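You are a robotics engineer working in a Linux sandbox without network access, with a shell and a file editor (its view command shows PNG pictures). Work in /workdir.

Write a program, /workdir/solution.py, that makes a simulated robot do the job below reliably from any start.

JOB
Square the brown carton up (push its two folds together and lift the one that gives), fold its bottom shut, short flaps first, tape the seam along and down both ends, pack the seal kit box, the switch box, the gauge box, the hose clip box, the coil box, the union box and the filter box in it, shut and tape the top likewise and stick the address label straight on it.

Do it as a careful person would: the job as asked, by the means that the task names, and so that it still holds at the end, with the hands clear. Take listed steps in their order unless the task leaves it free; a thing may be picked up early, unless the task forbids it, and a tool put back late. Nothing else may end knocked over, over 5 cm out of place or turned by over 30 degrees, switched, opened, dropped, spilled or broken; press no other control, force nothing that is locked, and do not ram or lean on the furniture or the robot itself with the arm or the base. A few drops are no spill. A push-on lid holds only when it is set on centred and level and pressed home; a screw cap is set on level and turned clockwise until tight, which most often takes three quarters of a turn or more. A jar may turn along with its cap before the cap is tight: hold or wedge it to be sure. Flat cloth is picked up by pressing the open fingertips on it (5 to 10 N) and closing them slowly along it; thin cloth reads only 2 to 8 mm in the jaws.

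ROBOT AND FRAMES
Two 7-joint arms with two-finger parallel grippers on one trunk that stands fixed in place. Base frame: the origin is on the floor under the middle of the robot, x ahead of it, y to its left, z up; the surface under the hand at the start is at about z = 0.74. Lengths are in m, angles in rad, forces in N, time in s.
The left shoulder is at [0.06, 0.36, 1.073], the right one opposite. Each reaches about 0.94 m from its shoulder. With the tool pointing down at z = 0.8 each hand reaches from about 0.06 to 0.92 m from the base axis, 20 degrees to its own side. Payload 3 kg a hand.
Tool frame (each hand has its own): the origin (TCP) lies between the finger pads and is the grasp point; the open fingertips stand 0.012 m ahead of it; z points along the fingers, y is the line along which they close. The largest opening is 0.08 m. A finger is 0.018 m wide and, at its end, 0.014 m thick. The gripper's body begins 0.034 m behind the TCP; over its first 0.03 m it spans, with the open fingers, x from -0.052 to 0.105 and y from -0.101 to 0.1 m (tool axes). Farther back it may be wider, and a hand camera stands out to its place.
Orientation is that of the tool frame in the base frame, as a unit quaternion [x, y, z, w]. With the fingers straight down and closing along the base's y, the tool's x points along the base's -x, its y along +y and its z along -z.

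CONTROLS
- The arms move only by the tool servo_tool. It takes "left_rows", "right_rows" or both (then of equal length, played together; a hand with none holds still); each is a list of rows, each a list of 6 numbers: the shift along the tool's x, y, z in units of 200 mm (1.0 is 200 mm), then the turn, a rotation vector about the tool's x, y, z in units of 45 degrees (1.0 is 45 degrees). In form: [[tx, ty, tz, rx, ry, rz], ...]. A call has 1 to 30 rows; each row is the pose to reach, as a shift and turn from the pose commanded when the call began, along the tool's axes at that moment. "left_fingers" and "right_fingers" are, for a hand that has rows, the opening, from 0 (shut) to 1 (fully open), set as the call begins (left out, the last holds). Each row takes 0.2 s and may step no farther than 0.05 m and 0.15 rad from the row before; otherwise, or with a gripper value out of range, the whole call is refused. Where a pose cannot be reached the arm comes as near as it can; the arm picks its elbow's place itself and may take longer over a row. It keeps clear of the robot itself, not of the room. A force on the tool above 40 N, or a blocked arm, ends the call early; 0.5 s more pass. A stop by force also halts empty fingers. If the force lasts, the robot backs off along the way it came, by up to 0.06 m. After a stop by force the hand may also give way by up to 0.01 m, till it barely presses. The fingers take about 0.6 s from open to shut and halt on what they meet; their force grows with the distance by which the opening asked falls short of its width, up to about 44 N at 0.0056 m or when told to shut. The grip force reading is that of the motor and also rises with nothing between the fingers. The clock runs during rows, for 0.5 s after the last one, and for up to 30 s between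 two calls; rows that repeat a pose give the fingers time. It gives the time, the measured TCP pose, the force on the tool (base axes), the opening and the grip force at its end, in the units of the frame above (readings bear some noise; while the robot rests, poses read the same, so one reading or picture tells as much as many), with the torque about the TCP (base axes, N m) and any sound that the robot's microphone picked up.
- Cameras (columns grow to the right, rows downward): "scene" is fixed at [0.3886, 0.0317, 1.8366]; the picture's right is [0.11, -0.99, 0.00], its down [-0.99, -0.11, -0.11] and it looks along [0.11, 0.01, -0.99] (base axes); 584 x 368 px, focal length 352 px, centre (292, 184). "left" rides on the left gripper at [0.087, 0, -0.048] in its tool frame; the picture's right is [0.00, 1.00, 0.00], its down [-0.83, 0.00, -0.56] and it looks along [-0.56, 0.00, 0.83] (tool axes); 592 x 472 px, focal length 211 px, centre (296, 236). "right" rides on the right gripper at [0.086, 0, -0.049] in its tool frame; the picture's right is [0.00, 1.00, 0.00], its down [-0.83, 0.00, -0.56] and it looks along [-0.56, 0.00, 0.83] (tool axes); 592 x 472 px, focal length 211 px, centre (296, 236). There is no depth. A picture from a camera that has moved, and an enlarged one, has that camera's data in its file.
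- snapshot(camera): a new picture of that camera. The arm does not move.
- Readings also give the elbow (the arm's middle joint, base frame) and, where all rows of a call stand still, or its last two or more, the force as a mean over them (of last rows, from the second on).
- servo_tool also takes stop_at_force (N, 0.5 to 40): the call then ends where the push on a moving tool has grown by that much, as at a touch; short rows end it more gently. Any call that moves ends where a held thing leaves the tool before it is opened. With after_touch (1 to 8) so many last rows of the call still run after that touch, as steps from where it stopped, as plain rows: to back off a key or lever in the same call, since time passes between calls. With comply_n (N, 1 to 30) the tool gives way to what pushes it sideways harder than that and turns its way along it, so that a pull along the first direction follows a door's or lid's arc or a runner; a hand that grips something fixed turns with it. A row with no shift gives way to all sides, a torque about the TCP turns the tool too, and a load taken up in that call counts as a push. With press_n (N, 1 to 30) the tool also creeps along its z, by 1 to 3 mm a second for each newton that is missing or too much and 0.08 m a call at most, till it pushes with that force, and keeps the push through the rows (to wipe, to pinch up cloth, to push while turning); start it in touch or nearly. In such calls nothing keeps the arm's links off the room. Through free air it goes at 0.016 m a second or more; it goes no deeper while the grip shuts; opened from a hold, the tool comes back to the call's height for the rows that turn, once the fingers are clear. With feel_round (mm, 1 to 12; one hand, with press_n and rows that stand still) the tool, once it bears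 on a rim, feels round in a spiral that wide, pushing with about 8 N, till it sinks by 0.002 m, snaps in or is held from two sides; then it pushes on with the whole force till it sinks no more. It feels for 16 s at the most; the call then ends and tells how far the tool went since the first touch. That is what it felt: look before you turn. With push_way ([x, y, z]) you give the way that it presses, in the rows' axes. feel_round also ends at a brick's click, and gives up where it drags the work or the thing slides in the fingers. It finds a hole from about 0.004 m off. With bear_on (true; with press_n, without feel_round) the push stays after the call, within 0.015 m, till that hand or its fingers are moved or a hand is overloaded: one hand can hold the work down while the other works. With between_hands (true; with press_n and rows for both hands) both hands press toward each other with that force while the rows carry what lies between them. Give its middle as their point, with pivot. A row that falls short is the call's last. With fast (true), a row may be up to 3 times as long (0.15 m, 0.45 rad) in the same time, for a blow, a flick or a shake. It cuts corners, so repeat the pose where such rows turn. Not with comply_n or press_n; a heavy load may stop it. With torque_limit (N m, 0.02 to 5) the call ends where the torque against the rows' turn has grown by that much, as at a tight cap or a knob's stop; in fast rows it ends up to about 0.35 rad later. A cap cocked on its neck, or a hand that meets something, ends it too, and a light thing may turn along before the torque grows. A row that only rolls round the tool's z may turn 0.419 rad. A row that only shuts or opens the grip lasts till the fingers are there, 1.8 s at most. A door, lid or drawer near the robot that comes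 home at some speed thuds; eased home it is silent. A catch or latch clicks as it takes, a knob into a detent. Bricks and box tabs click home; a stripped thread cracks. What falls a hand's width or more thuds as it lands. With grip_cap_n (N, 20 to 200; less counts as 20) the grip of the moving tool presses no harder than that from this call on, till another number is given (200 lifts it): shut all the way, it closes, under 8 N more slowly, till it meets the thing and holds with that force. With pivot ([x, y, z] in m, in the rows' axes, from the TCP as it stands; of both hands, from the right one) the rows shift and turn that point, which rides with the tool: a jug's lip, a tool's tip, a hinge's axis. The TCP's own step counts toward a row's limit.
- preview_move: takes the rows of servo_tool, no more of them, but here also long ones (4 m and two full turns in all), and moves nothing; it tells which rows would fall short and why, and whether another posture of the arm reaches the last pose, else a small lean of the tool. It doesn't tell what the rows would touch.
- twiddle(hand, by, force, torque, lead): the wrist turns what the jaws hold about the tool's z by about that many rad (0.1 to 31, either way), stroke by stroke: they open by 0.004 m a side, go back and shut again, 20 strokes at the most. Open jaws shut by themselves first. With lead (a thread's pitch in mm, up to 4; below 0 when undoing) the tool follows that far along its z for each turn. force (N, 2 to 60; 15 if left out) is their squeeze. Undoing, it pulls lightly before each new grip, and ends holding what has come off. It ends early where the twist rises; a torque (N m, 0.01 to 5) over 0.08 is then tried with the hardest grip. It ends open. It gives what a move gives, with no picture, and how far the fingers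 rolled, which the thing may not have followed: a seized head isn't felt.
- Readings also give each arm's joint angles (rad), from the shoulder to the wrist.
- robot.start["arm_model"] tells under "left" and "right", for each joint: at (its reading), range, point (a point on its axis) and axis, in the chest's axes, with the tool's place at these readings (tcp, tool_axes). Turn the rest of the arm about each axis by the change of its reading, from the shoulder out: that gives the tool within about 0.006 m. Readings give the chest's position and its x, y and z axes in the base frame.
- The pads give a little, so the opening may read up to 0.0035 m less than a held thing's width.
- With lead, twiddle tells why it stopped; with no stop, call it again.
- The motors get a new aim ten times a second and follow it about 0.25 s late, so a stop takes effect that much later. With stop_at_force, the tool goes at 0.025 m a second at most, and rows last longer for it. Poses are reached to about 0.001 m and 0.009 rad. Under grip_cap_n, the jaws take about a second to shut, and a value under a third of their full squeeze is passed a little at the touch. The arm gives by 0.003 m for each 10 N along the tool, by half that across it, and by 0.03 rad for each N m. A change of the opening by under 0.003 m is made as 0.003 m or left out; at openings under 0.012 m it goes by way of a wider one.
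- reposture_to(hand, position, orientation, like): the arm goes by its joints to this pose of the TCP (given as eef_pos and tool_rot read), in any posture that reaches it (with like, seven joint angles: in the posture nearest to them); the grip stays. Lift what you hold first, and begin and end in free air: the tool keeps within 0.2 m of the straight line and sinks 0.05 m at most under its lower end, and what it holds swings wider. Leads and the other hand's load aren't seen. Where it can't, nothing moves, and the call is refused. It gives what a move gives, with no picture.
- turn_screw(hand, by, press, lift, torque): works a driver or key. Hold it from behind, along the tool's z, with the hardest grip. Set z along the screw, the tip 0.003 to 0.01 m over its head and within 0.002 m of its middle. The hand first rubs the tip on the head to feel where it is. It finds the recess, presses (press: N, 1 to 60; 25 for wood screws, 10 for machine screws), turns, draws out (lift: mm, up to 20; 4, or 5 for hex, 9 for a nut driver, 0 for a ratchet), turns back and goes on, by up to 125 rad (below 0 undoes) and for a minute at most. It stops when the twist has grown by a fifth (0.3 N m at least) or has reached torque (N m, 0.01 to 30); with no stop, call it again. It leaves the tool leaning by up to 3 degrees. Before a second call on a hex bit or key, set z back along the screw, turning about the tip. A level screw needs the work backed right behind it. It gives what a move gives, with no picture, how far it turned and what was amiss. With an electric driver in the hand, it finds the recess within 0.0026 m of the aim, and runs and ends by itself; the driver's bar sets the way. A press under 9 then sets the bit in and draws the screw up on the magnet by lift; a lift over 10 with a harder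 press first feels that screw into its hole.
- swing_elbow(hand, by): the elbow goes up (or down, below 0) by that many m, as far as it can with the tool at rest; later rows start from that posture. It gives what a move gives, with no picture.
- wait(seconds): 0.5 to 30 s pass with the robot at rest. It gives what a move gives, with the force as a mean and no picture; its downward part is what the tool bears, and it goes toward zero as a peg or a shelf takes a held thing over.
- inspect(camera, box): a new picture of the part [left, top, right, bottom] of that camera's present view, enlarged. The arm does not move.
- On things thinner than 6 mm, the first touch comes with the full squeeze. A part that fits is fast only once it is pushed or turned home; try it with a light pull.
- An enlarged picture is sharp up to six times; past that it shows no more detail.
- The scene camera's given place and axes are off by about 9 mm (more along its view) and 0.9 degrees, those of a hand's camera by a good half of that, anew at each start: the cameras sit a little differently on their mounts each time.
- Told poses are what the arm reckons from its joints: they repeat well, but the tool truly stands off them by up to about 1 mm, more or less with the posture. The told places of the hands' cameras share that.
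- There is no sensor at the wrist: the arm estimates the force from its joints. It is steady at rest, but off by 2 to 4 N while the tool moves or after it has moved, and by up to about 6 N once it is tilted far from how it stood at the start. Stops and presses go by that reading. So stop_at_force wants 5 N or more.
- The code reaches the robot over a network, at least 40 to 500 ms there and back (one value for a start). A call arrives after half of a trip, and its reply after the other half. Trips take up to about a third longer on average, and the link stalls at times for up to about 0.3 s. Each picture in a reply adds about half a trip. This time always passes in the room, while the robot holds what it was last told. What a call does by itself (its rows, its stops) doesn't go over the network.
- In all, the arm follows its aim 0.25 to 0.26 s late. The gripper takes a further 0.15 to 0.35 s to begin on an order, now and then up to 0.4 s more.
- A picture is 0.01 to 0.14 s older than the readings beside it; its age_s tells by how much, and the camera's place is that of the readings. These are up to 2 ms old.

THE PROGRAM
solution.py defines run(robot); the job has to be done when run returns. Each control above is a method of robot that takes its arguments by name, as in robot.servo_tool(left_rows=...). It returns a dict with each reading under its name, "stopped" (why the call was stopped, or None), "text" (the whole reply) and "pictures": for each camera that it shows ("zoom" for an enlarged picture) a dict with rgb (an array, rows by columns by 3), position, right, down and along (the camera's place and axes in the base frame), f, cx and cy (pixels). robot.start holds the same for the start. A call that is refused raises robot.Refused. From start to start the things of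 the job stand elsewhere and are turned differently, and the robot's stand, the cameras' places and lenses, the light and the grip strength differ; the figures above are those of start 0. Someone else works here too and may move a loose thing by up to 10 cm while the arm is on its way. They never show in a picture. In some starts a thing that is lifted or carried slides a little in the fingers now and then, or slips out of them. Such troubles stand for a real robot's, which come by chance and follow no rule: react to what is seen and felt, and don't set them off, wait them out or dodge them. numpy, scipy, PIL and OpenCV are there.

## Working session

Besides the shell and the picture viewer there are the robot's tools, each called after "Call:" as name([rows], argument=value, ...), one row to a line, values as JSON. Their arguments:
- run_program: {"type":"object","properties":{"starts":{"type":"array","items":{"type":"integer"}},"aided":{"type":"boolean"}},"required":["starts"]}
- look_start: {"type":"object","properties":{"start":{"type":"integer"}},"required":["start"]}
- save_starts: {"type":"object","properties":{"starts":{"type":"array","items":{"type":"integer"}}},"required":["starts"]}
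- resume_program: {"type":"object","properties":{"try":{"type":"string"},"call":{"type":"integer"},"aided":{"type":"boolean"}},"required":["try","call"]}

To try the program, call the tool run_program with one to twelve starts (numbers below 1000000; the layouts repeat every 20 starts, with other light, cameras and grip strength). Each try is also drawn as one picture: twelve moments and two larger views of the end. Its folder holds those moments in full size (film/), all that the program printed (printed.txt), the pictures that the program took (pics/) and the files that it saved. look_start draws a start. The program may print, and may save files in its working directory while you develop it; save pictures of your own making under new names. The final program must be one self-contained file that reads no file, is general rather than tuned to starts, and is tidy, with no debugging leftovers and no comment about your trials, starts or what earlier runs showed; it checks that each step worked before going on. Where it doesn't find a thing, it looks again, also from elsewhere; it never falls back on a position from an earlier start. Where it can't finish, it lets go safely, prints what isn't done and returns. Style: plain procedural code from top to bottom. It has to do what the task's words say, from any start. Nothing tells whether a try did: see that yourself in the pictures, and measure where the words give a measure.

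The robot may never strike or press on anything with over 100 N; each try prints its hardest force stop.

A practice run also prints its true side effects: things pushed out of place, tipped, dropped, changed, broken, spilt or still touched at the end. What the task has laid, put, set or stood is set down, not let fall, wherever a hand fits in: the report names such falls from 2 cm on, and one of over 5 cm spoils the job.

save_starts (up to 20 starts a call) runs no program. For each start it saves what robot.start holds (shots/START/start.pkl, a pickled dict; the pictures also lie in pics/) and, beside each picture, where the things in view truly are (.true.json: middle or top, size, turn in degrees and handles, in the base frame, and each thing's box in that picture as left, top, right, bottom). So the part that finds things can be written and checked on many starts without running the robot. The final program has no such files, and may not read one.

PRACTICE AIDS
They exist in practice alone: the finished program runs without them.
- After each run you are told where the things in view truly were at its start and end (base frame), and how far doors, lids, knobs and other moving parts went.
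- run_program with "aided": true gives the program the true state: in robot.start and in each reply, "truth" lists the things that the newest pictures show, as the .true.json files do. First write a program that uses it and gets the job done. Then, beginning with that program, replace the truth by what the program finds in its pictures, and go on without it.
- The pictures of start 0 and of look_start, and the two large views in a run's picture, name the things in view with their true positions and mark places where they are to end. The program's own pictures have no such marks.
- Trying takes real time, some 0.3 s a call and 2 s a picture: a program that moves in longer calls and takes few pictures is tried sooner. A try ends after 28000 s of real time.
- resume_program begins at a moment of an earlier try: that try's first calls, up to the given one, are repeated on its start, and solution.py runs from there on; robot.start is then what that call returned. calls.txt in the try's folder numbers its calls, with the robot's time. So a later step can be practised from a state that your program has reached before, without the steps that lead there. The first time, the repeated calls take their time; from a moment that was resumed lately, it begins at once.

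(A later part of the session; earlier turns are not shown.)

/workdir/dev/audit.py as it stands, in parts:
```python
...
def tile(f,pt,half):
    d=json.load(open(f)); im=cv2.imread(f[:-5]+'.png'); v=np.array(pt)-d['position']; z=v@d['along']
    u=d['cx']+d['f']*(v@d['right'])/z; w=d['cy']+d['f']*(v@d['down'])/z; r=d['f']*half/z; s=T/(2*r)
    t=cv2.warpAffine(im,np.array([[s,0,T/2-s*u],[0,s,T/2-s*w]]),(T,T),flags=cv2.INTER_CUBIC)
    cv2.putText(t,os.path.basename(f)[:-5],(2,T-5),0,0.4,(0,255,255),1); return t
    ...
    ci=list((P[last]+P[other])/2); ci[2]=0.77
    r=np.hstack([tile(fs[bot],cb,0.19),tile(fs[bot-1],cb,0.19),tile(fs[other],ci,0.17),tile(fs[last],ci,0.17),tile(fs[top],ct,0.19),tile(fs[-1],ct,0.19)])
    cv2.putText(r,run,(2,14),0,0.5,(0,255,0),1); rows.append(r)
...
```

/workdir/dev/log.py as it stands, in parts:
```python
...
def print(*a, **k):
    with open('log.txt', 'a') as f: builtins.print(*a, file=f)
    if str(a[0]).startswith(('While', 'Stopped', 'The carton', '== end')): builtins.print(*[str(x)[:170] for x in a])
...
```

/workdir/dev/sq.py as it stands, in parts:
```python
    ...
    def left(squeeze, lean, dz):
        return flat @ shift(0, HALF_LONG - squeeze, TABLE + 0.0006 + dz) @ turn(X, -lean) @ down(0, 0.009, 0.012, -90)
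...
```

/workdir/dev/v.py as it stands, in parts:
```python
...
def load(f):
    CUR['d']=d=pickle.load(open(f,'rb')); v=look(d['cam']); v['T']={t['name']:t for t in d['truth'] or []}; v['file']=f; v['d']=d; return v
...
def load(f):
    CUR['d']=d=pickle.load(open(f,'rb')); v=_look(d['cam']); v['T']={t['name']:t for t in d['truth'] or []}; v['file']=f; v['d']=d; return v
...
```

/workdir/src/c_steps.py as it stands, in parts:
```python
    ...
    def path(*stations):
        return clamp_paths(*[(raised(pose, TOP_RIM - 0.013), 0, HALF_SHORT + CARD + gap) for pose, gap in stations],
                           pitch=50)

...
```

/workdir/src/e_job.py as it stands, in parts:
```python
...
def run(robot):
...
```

View /tmp/a1.png

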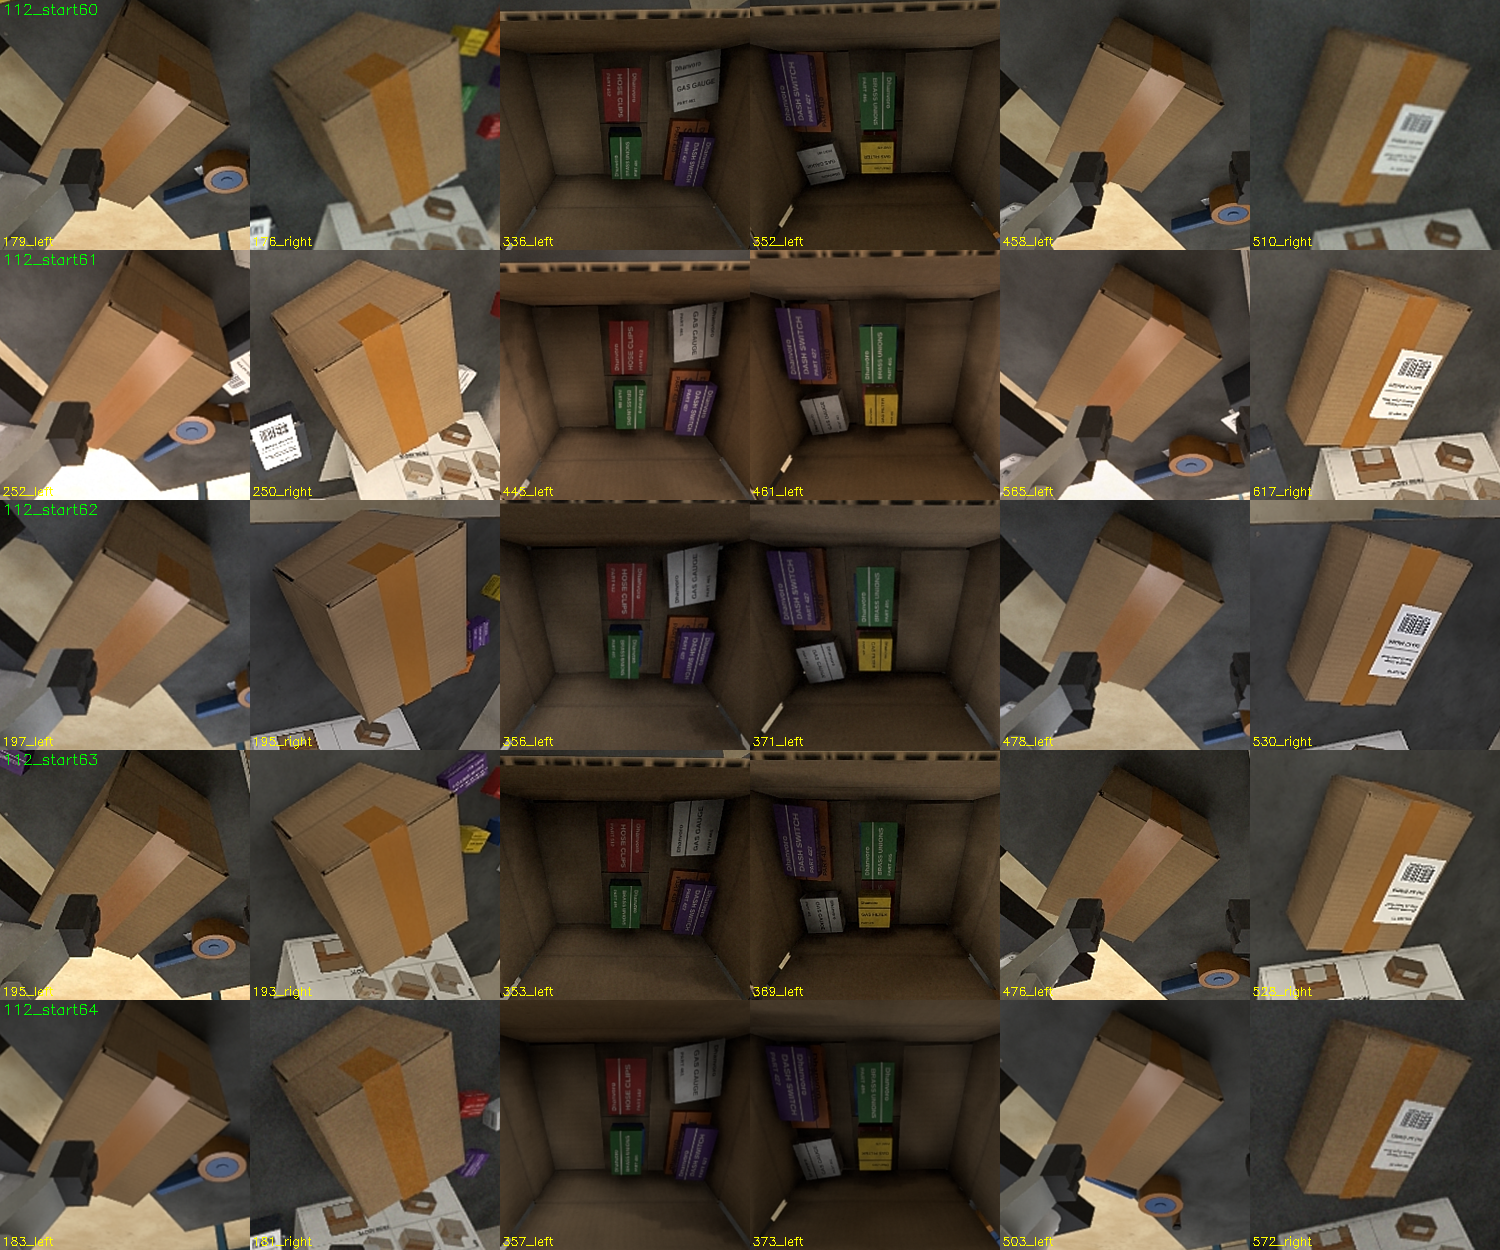

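View /tmp/a2.png

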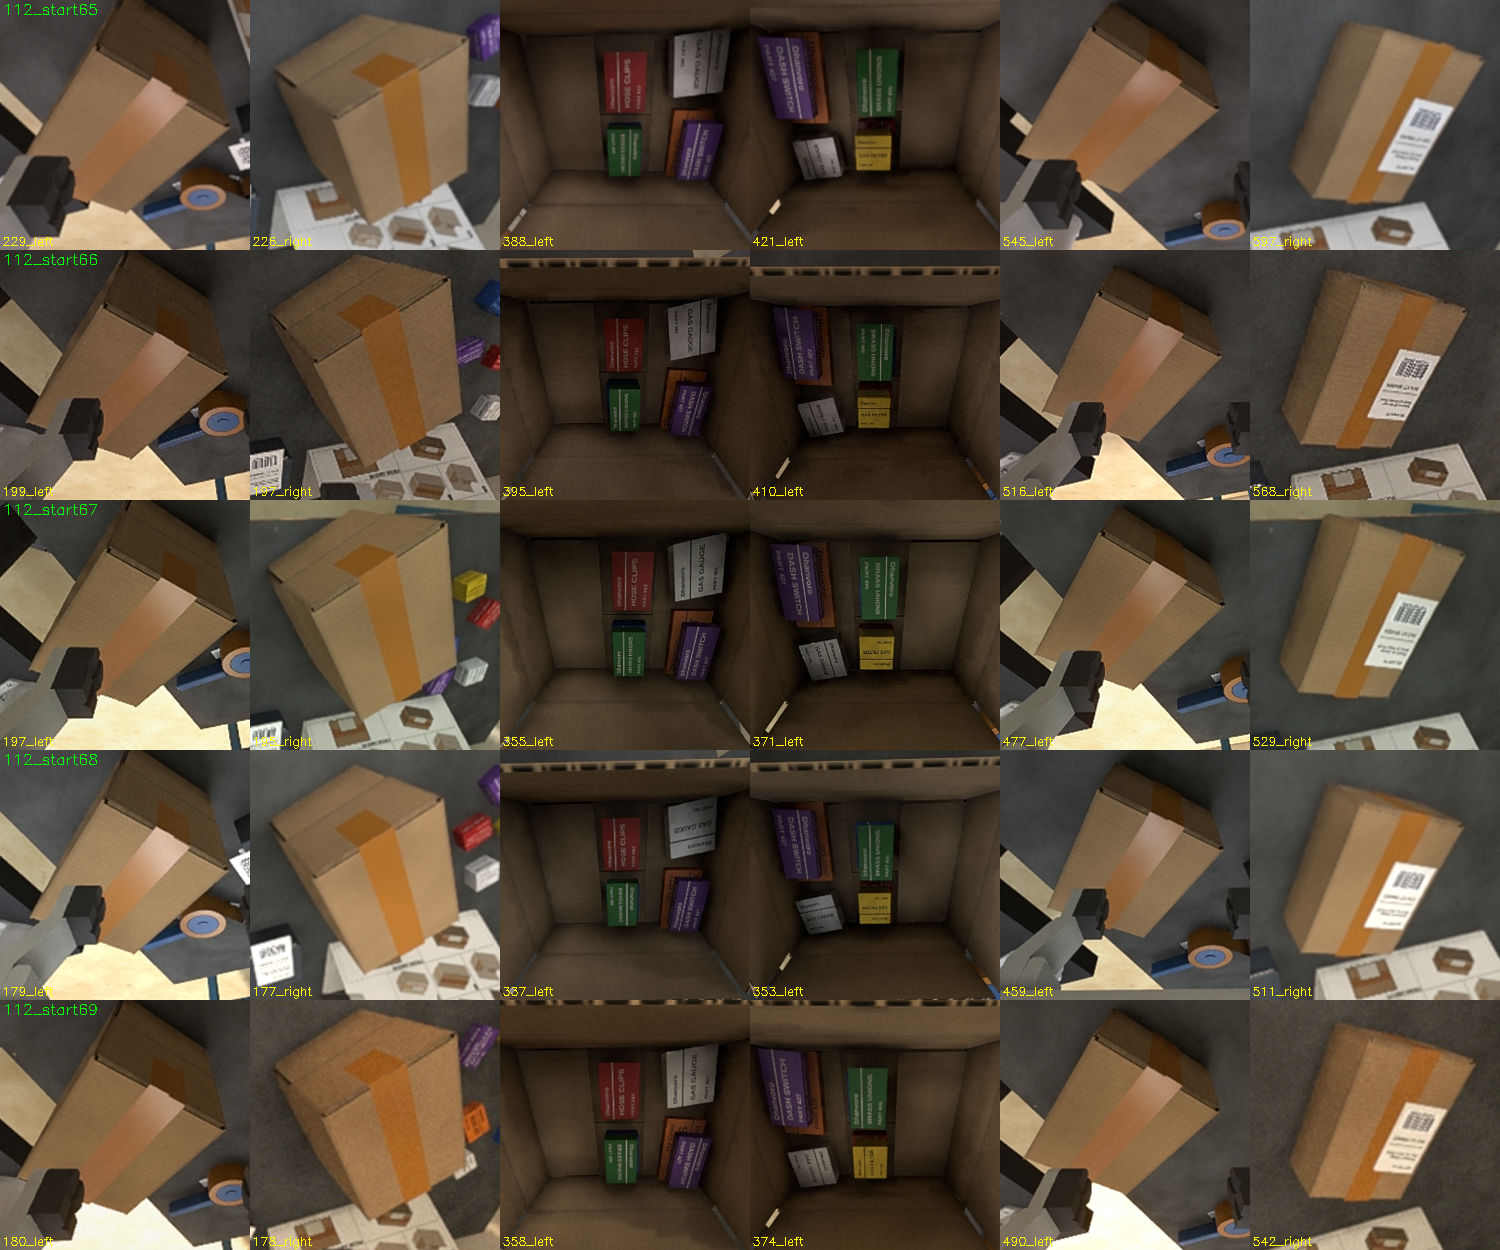

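```bash
cd /workdir && python3 - <<'E'
src=open('dev/audit.py').read()
src=src.replace("T=250","T=150")
a=src.index("    r=np.hstack"); 
src=src[:a]+'''    def blue(i):
        h=cv2.cvtColor(tile(fs[i],ci,0.08),cv2.COLOR_BGR2HSV); return ((h[...,0]>98)&(h[...,0]<120)&(h[...,1]>120)).sum()
    whole=cv2.resize(cv2.imread(fs[-2][:-5]+'.png')[60:400,100:500],(T,T),interpolation=cv2.INTER_AREA)
    r=np.vstack([tile(fs[max(ins,key=blue)],ci,0.14),tile(fs[top-1],ct,0.19),tile(fs[top-2],ct,0.19),whole])
    cv2.putText(r,run[4:],(2,14),0,0.5,(0,255,0),1); rows.append(r)
cv2.imwrite(out,np.hstack(rows))
'''
open('dev/audit2.py','w').write(src)
E
python3 dev/audit2.py /tmp/a3.png 112_start6{0..9}; cat runs/112_start65/printed.txt | tail -3 | cut -c1-200; grep -n -i "stop\|force" runs/112_start65/calls.txt | head
```

```text
While trying to pack the filter box: stopped in row 1 (left hand): the force on the tool passed its limit at 40 N (the readings are from after the stop); the commanded pose is now the measured one.
The carton is packed, taped and labelled.
```

View /tmp/a3.png

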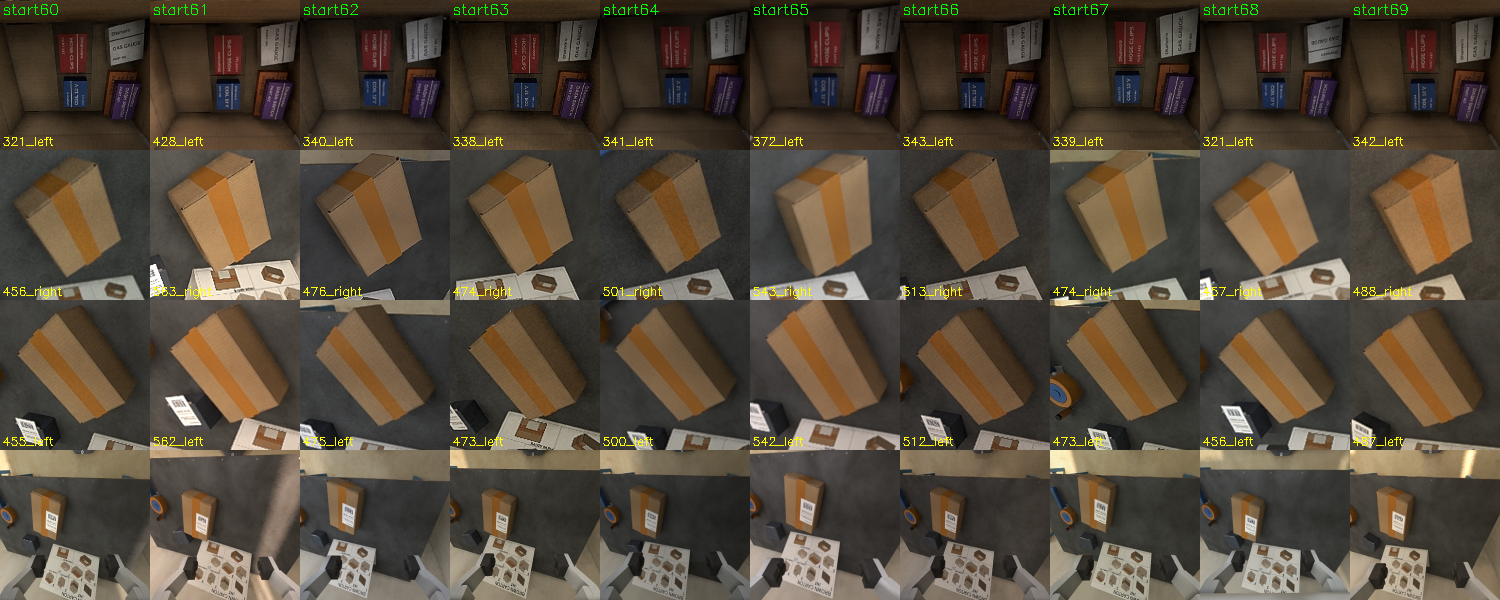

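```bash
cd /workdir && python3 - <<'E'
import json,glob,os,numpy as np,cv2
for run in (61,63,65,66,69):
    fs=sorted(glob.glob('runs/112_start%d/pics/*left.json'%run),key=lambda f:int(os.path.basename(f).split('_')[0]))
    print(run,[(os.path.basename(f).split('_')[0],*[round(x,2) for x in json.load(open(f))['position'][:2]]) for f in fs if json.load(open(f))['position'][2]<0.95])
    c=[l.split() for l in open('runs/112_start%d/calls.txt'%run)]
    print('   waits',[l[0] for l in c if l[3]=='wait'])
E
```

```text
61 [('055', 0.26, 0.29), ('073', 0.28, 0.34), ('100', 0.28, 0.34), ('119', 0.56, 0.18), ('314', 0.41, 0.35), ('330', 0.4, 0.11), ('349', 0.44, 0.14), ('375', 0.56, 0.19), ('400', 0.48, 0.31), ('416', 0.47, 0.39), ('433', 0.64, 0.42), ('449', 0.31, 0.25)]
   waits ['48', '64', '104', '130', '151', '160', '202', '292', '431', '460']
63 [('035', 0.54, 0.15), ('055', 0.44, 0.04), ('242', 0.44, 0.36), ('259', 0.37, 0.14), ('285', 0.54, 0.34), ('310', 0.48, 0.26), ('326', 0.54, 0.31), ('342', 0.62, -0.04), ('358', 0.47, 0.15)]
   waits ['32', '52', '78', '99', '108', '343', '372']
65 [('036', 0.58, -0.06), ('056', 0.7, 0.19), ('075', 0.28, 0.27), ('095', 0.46, 0.15), ('275', 0.62, 0.32), ('292', 0.5, 0.22), ('319', 0.42, 0.23), ('344', 0.51, 0.12), ('360', 0.46, 0.42), ('376', 0.49, 0.35), ('392', 0.36, 0.49), ('410', 0.36, 0.5)]
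   waits ['84', '110', '131', '140', '351', '394', '423']
66 [('037', 0.69, 0.07), ('058', 0.56, 0.21), ('247', 0.4, 0.42), ('263', 0.57, 0.26), ('288', 0.67, 0.35), ('314', 0.61, 0.19), ('330', 0.54, 0.27), ('347', 0.72, 0.21), ('364', 0.7, 0.07), ('383', 0.51, 0.32), ('399', 0.34, 0.29)]
   waits ['54', '80', '101', '110', '304', '380', '409']
69 [('038', 0.6, 0.1), ('228', 0.73, 0.25), ('247', 0.51, 0.18), ('263', 0.57, 0.08), ('289', 0.68, 0.14), ('315', 0.65, 0.11), ('330', 0.7, 0.24), ('346', 0.56, 0.02), ('362', 0.38, 0.24)]
   waits ['39', '65', '86', '95', '195', '347', '376']
```

```bash
cd /workdir && python3 - <<'E'
import json,glob,os,numpy as np,cv2
cols=[]
for run,n in ((61,55),(63,35),(65,392),(66,347),(69,228)):
    fs=sorted(glob.glob('runs/112_start%d/pics/*left.json'%run),key=lambda f:int(os.path.basename(f).split('_')[0]))
    i=[k for k,f in enumerate(fs) if int(os.path.basename(f).split('_')[0])==n][0]
    d=json.load(open(fs[i])); a=np.array(d['along']); pt=np.array(d['position'])+a*(0.77-d['position'][2])/a[2]
    def top(f):
        d=json.load(open(f)); im=cv2.imread(f[:-5]+'.png'); g=np.linspace(0.12,-0.12,240)
        P=np.stack(np.broadcast_arrays(pt[0]+g[:,None],pt[1]+g[None],0.77),-1)-d['position']; z=P@d['along']
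        t=cv2.remap(im,(d['cx']+d['f']*(P@d['right'])/z).astype('f'),(d['cy']+d['f']*(P@d['down'])/z).astype('f'),cv2.INTER_LINEAR)
        cv2.drawMarker(t,(120,120),(0,255,255),0,10); cv2.putText(t,'%d %s'%(run,os.path.basename(f)[:-5]),(2,14),0,0.45,(0,255,0),1); return t
    after=[f for f in fs[i+1:] if abs(json.load(open(f))['position'][2]-1.05)>0.007]
    cols.append(np.vstack([top(fs[i]),top(after[0])]))
cv2.imwrite('/tmp/a4.png',np.hstack(cols))
E
sed -n 346,353p runs/112_start65/calls.txt
```

```text
346 719.9 s servo_tool
347 720.0 s snapshot
348 721.2 s servo_tool
349 723.2 s servo_tool
350 724.2 s servo_tool
351 726.3 s wait
352 728.1 s servo_tool
353 731.6 s servo_tool
```

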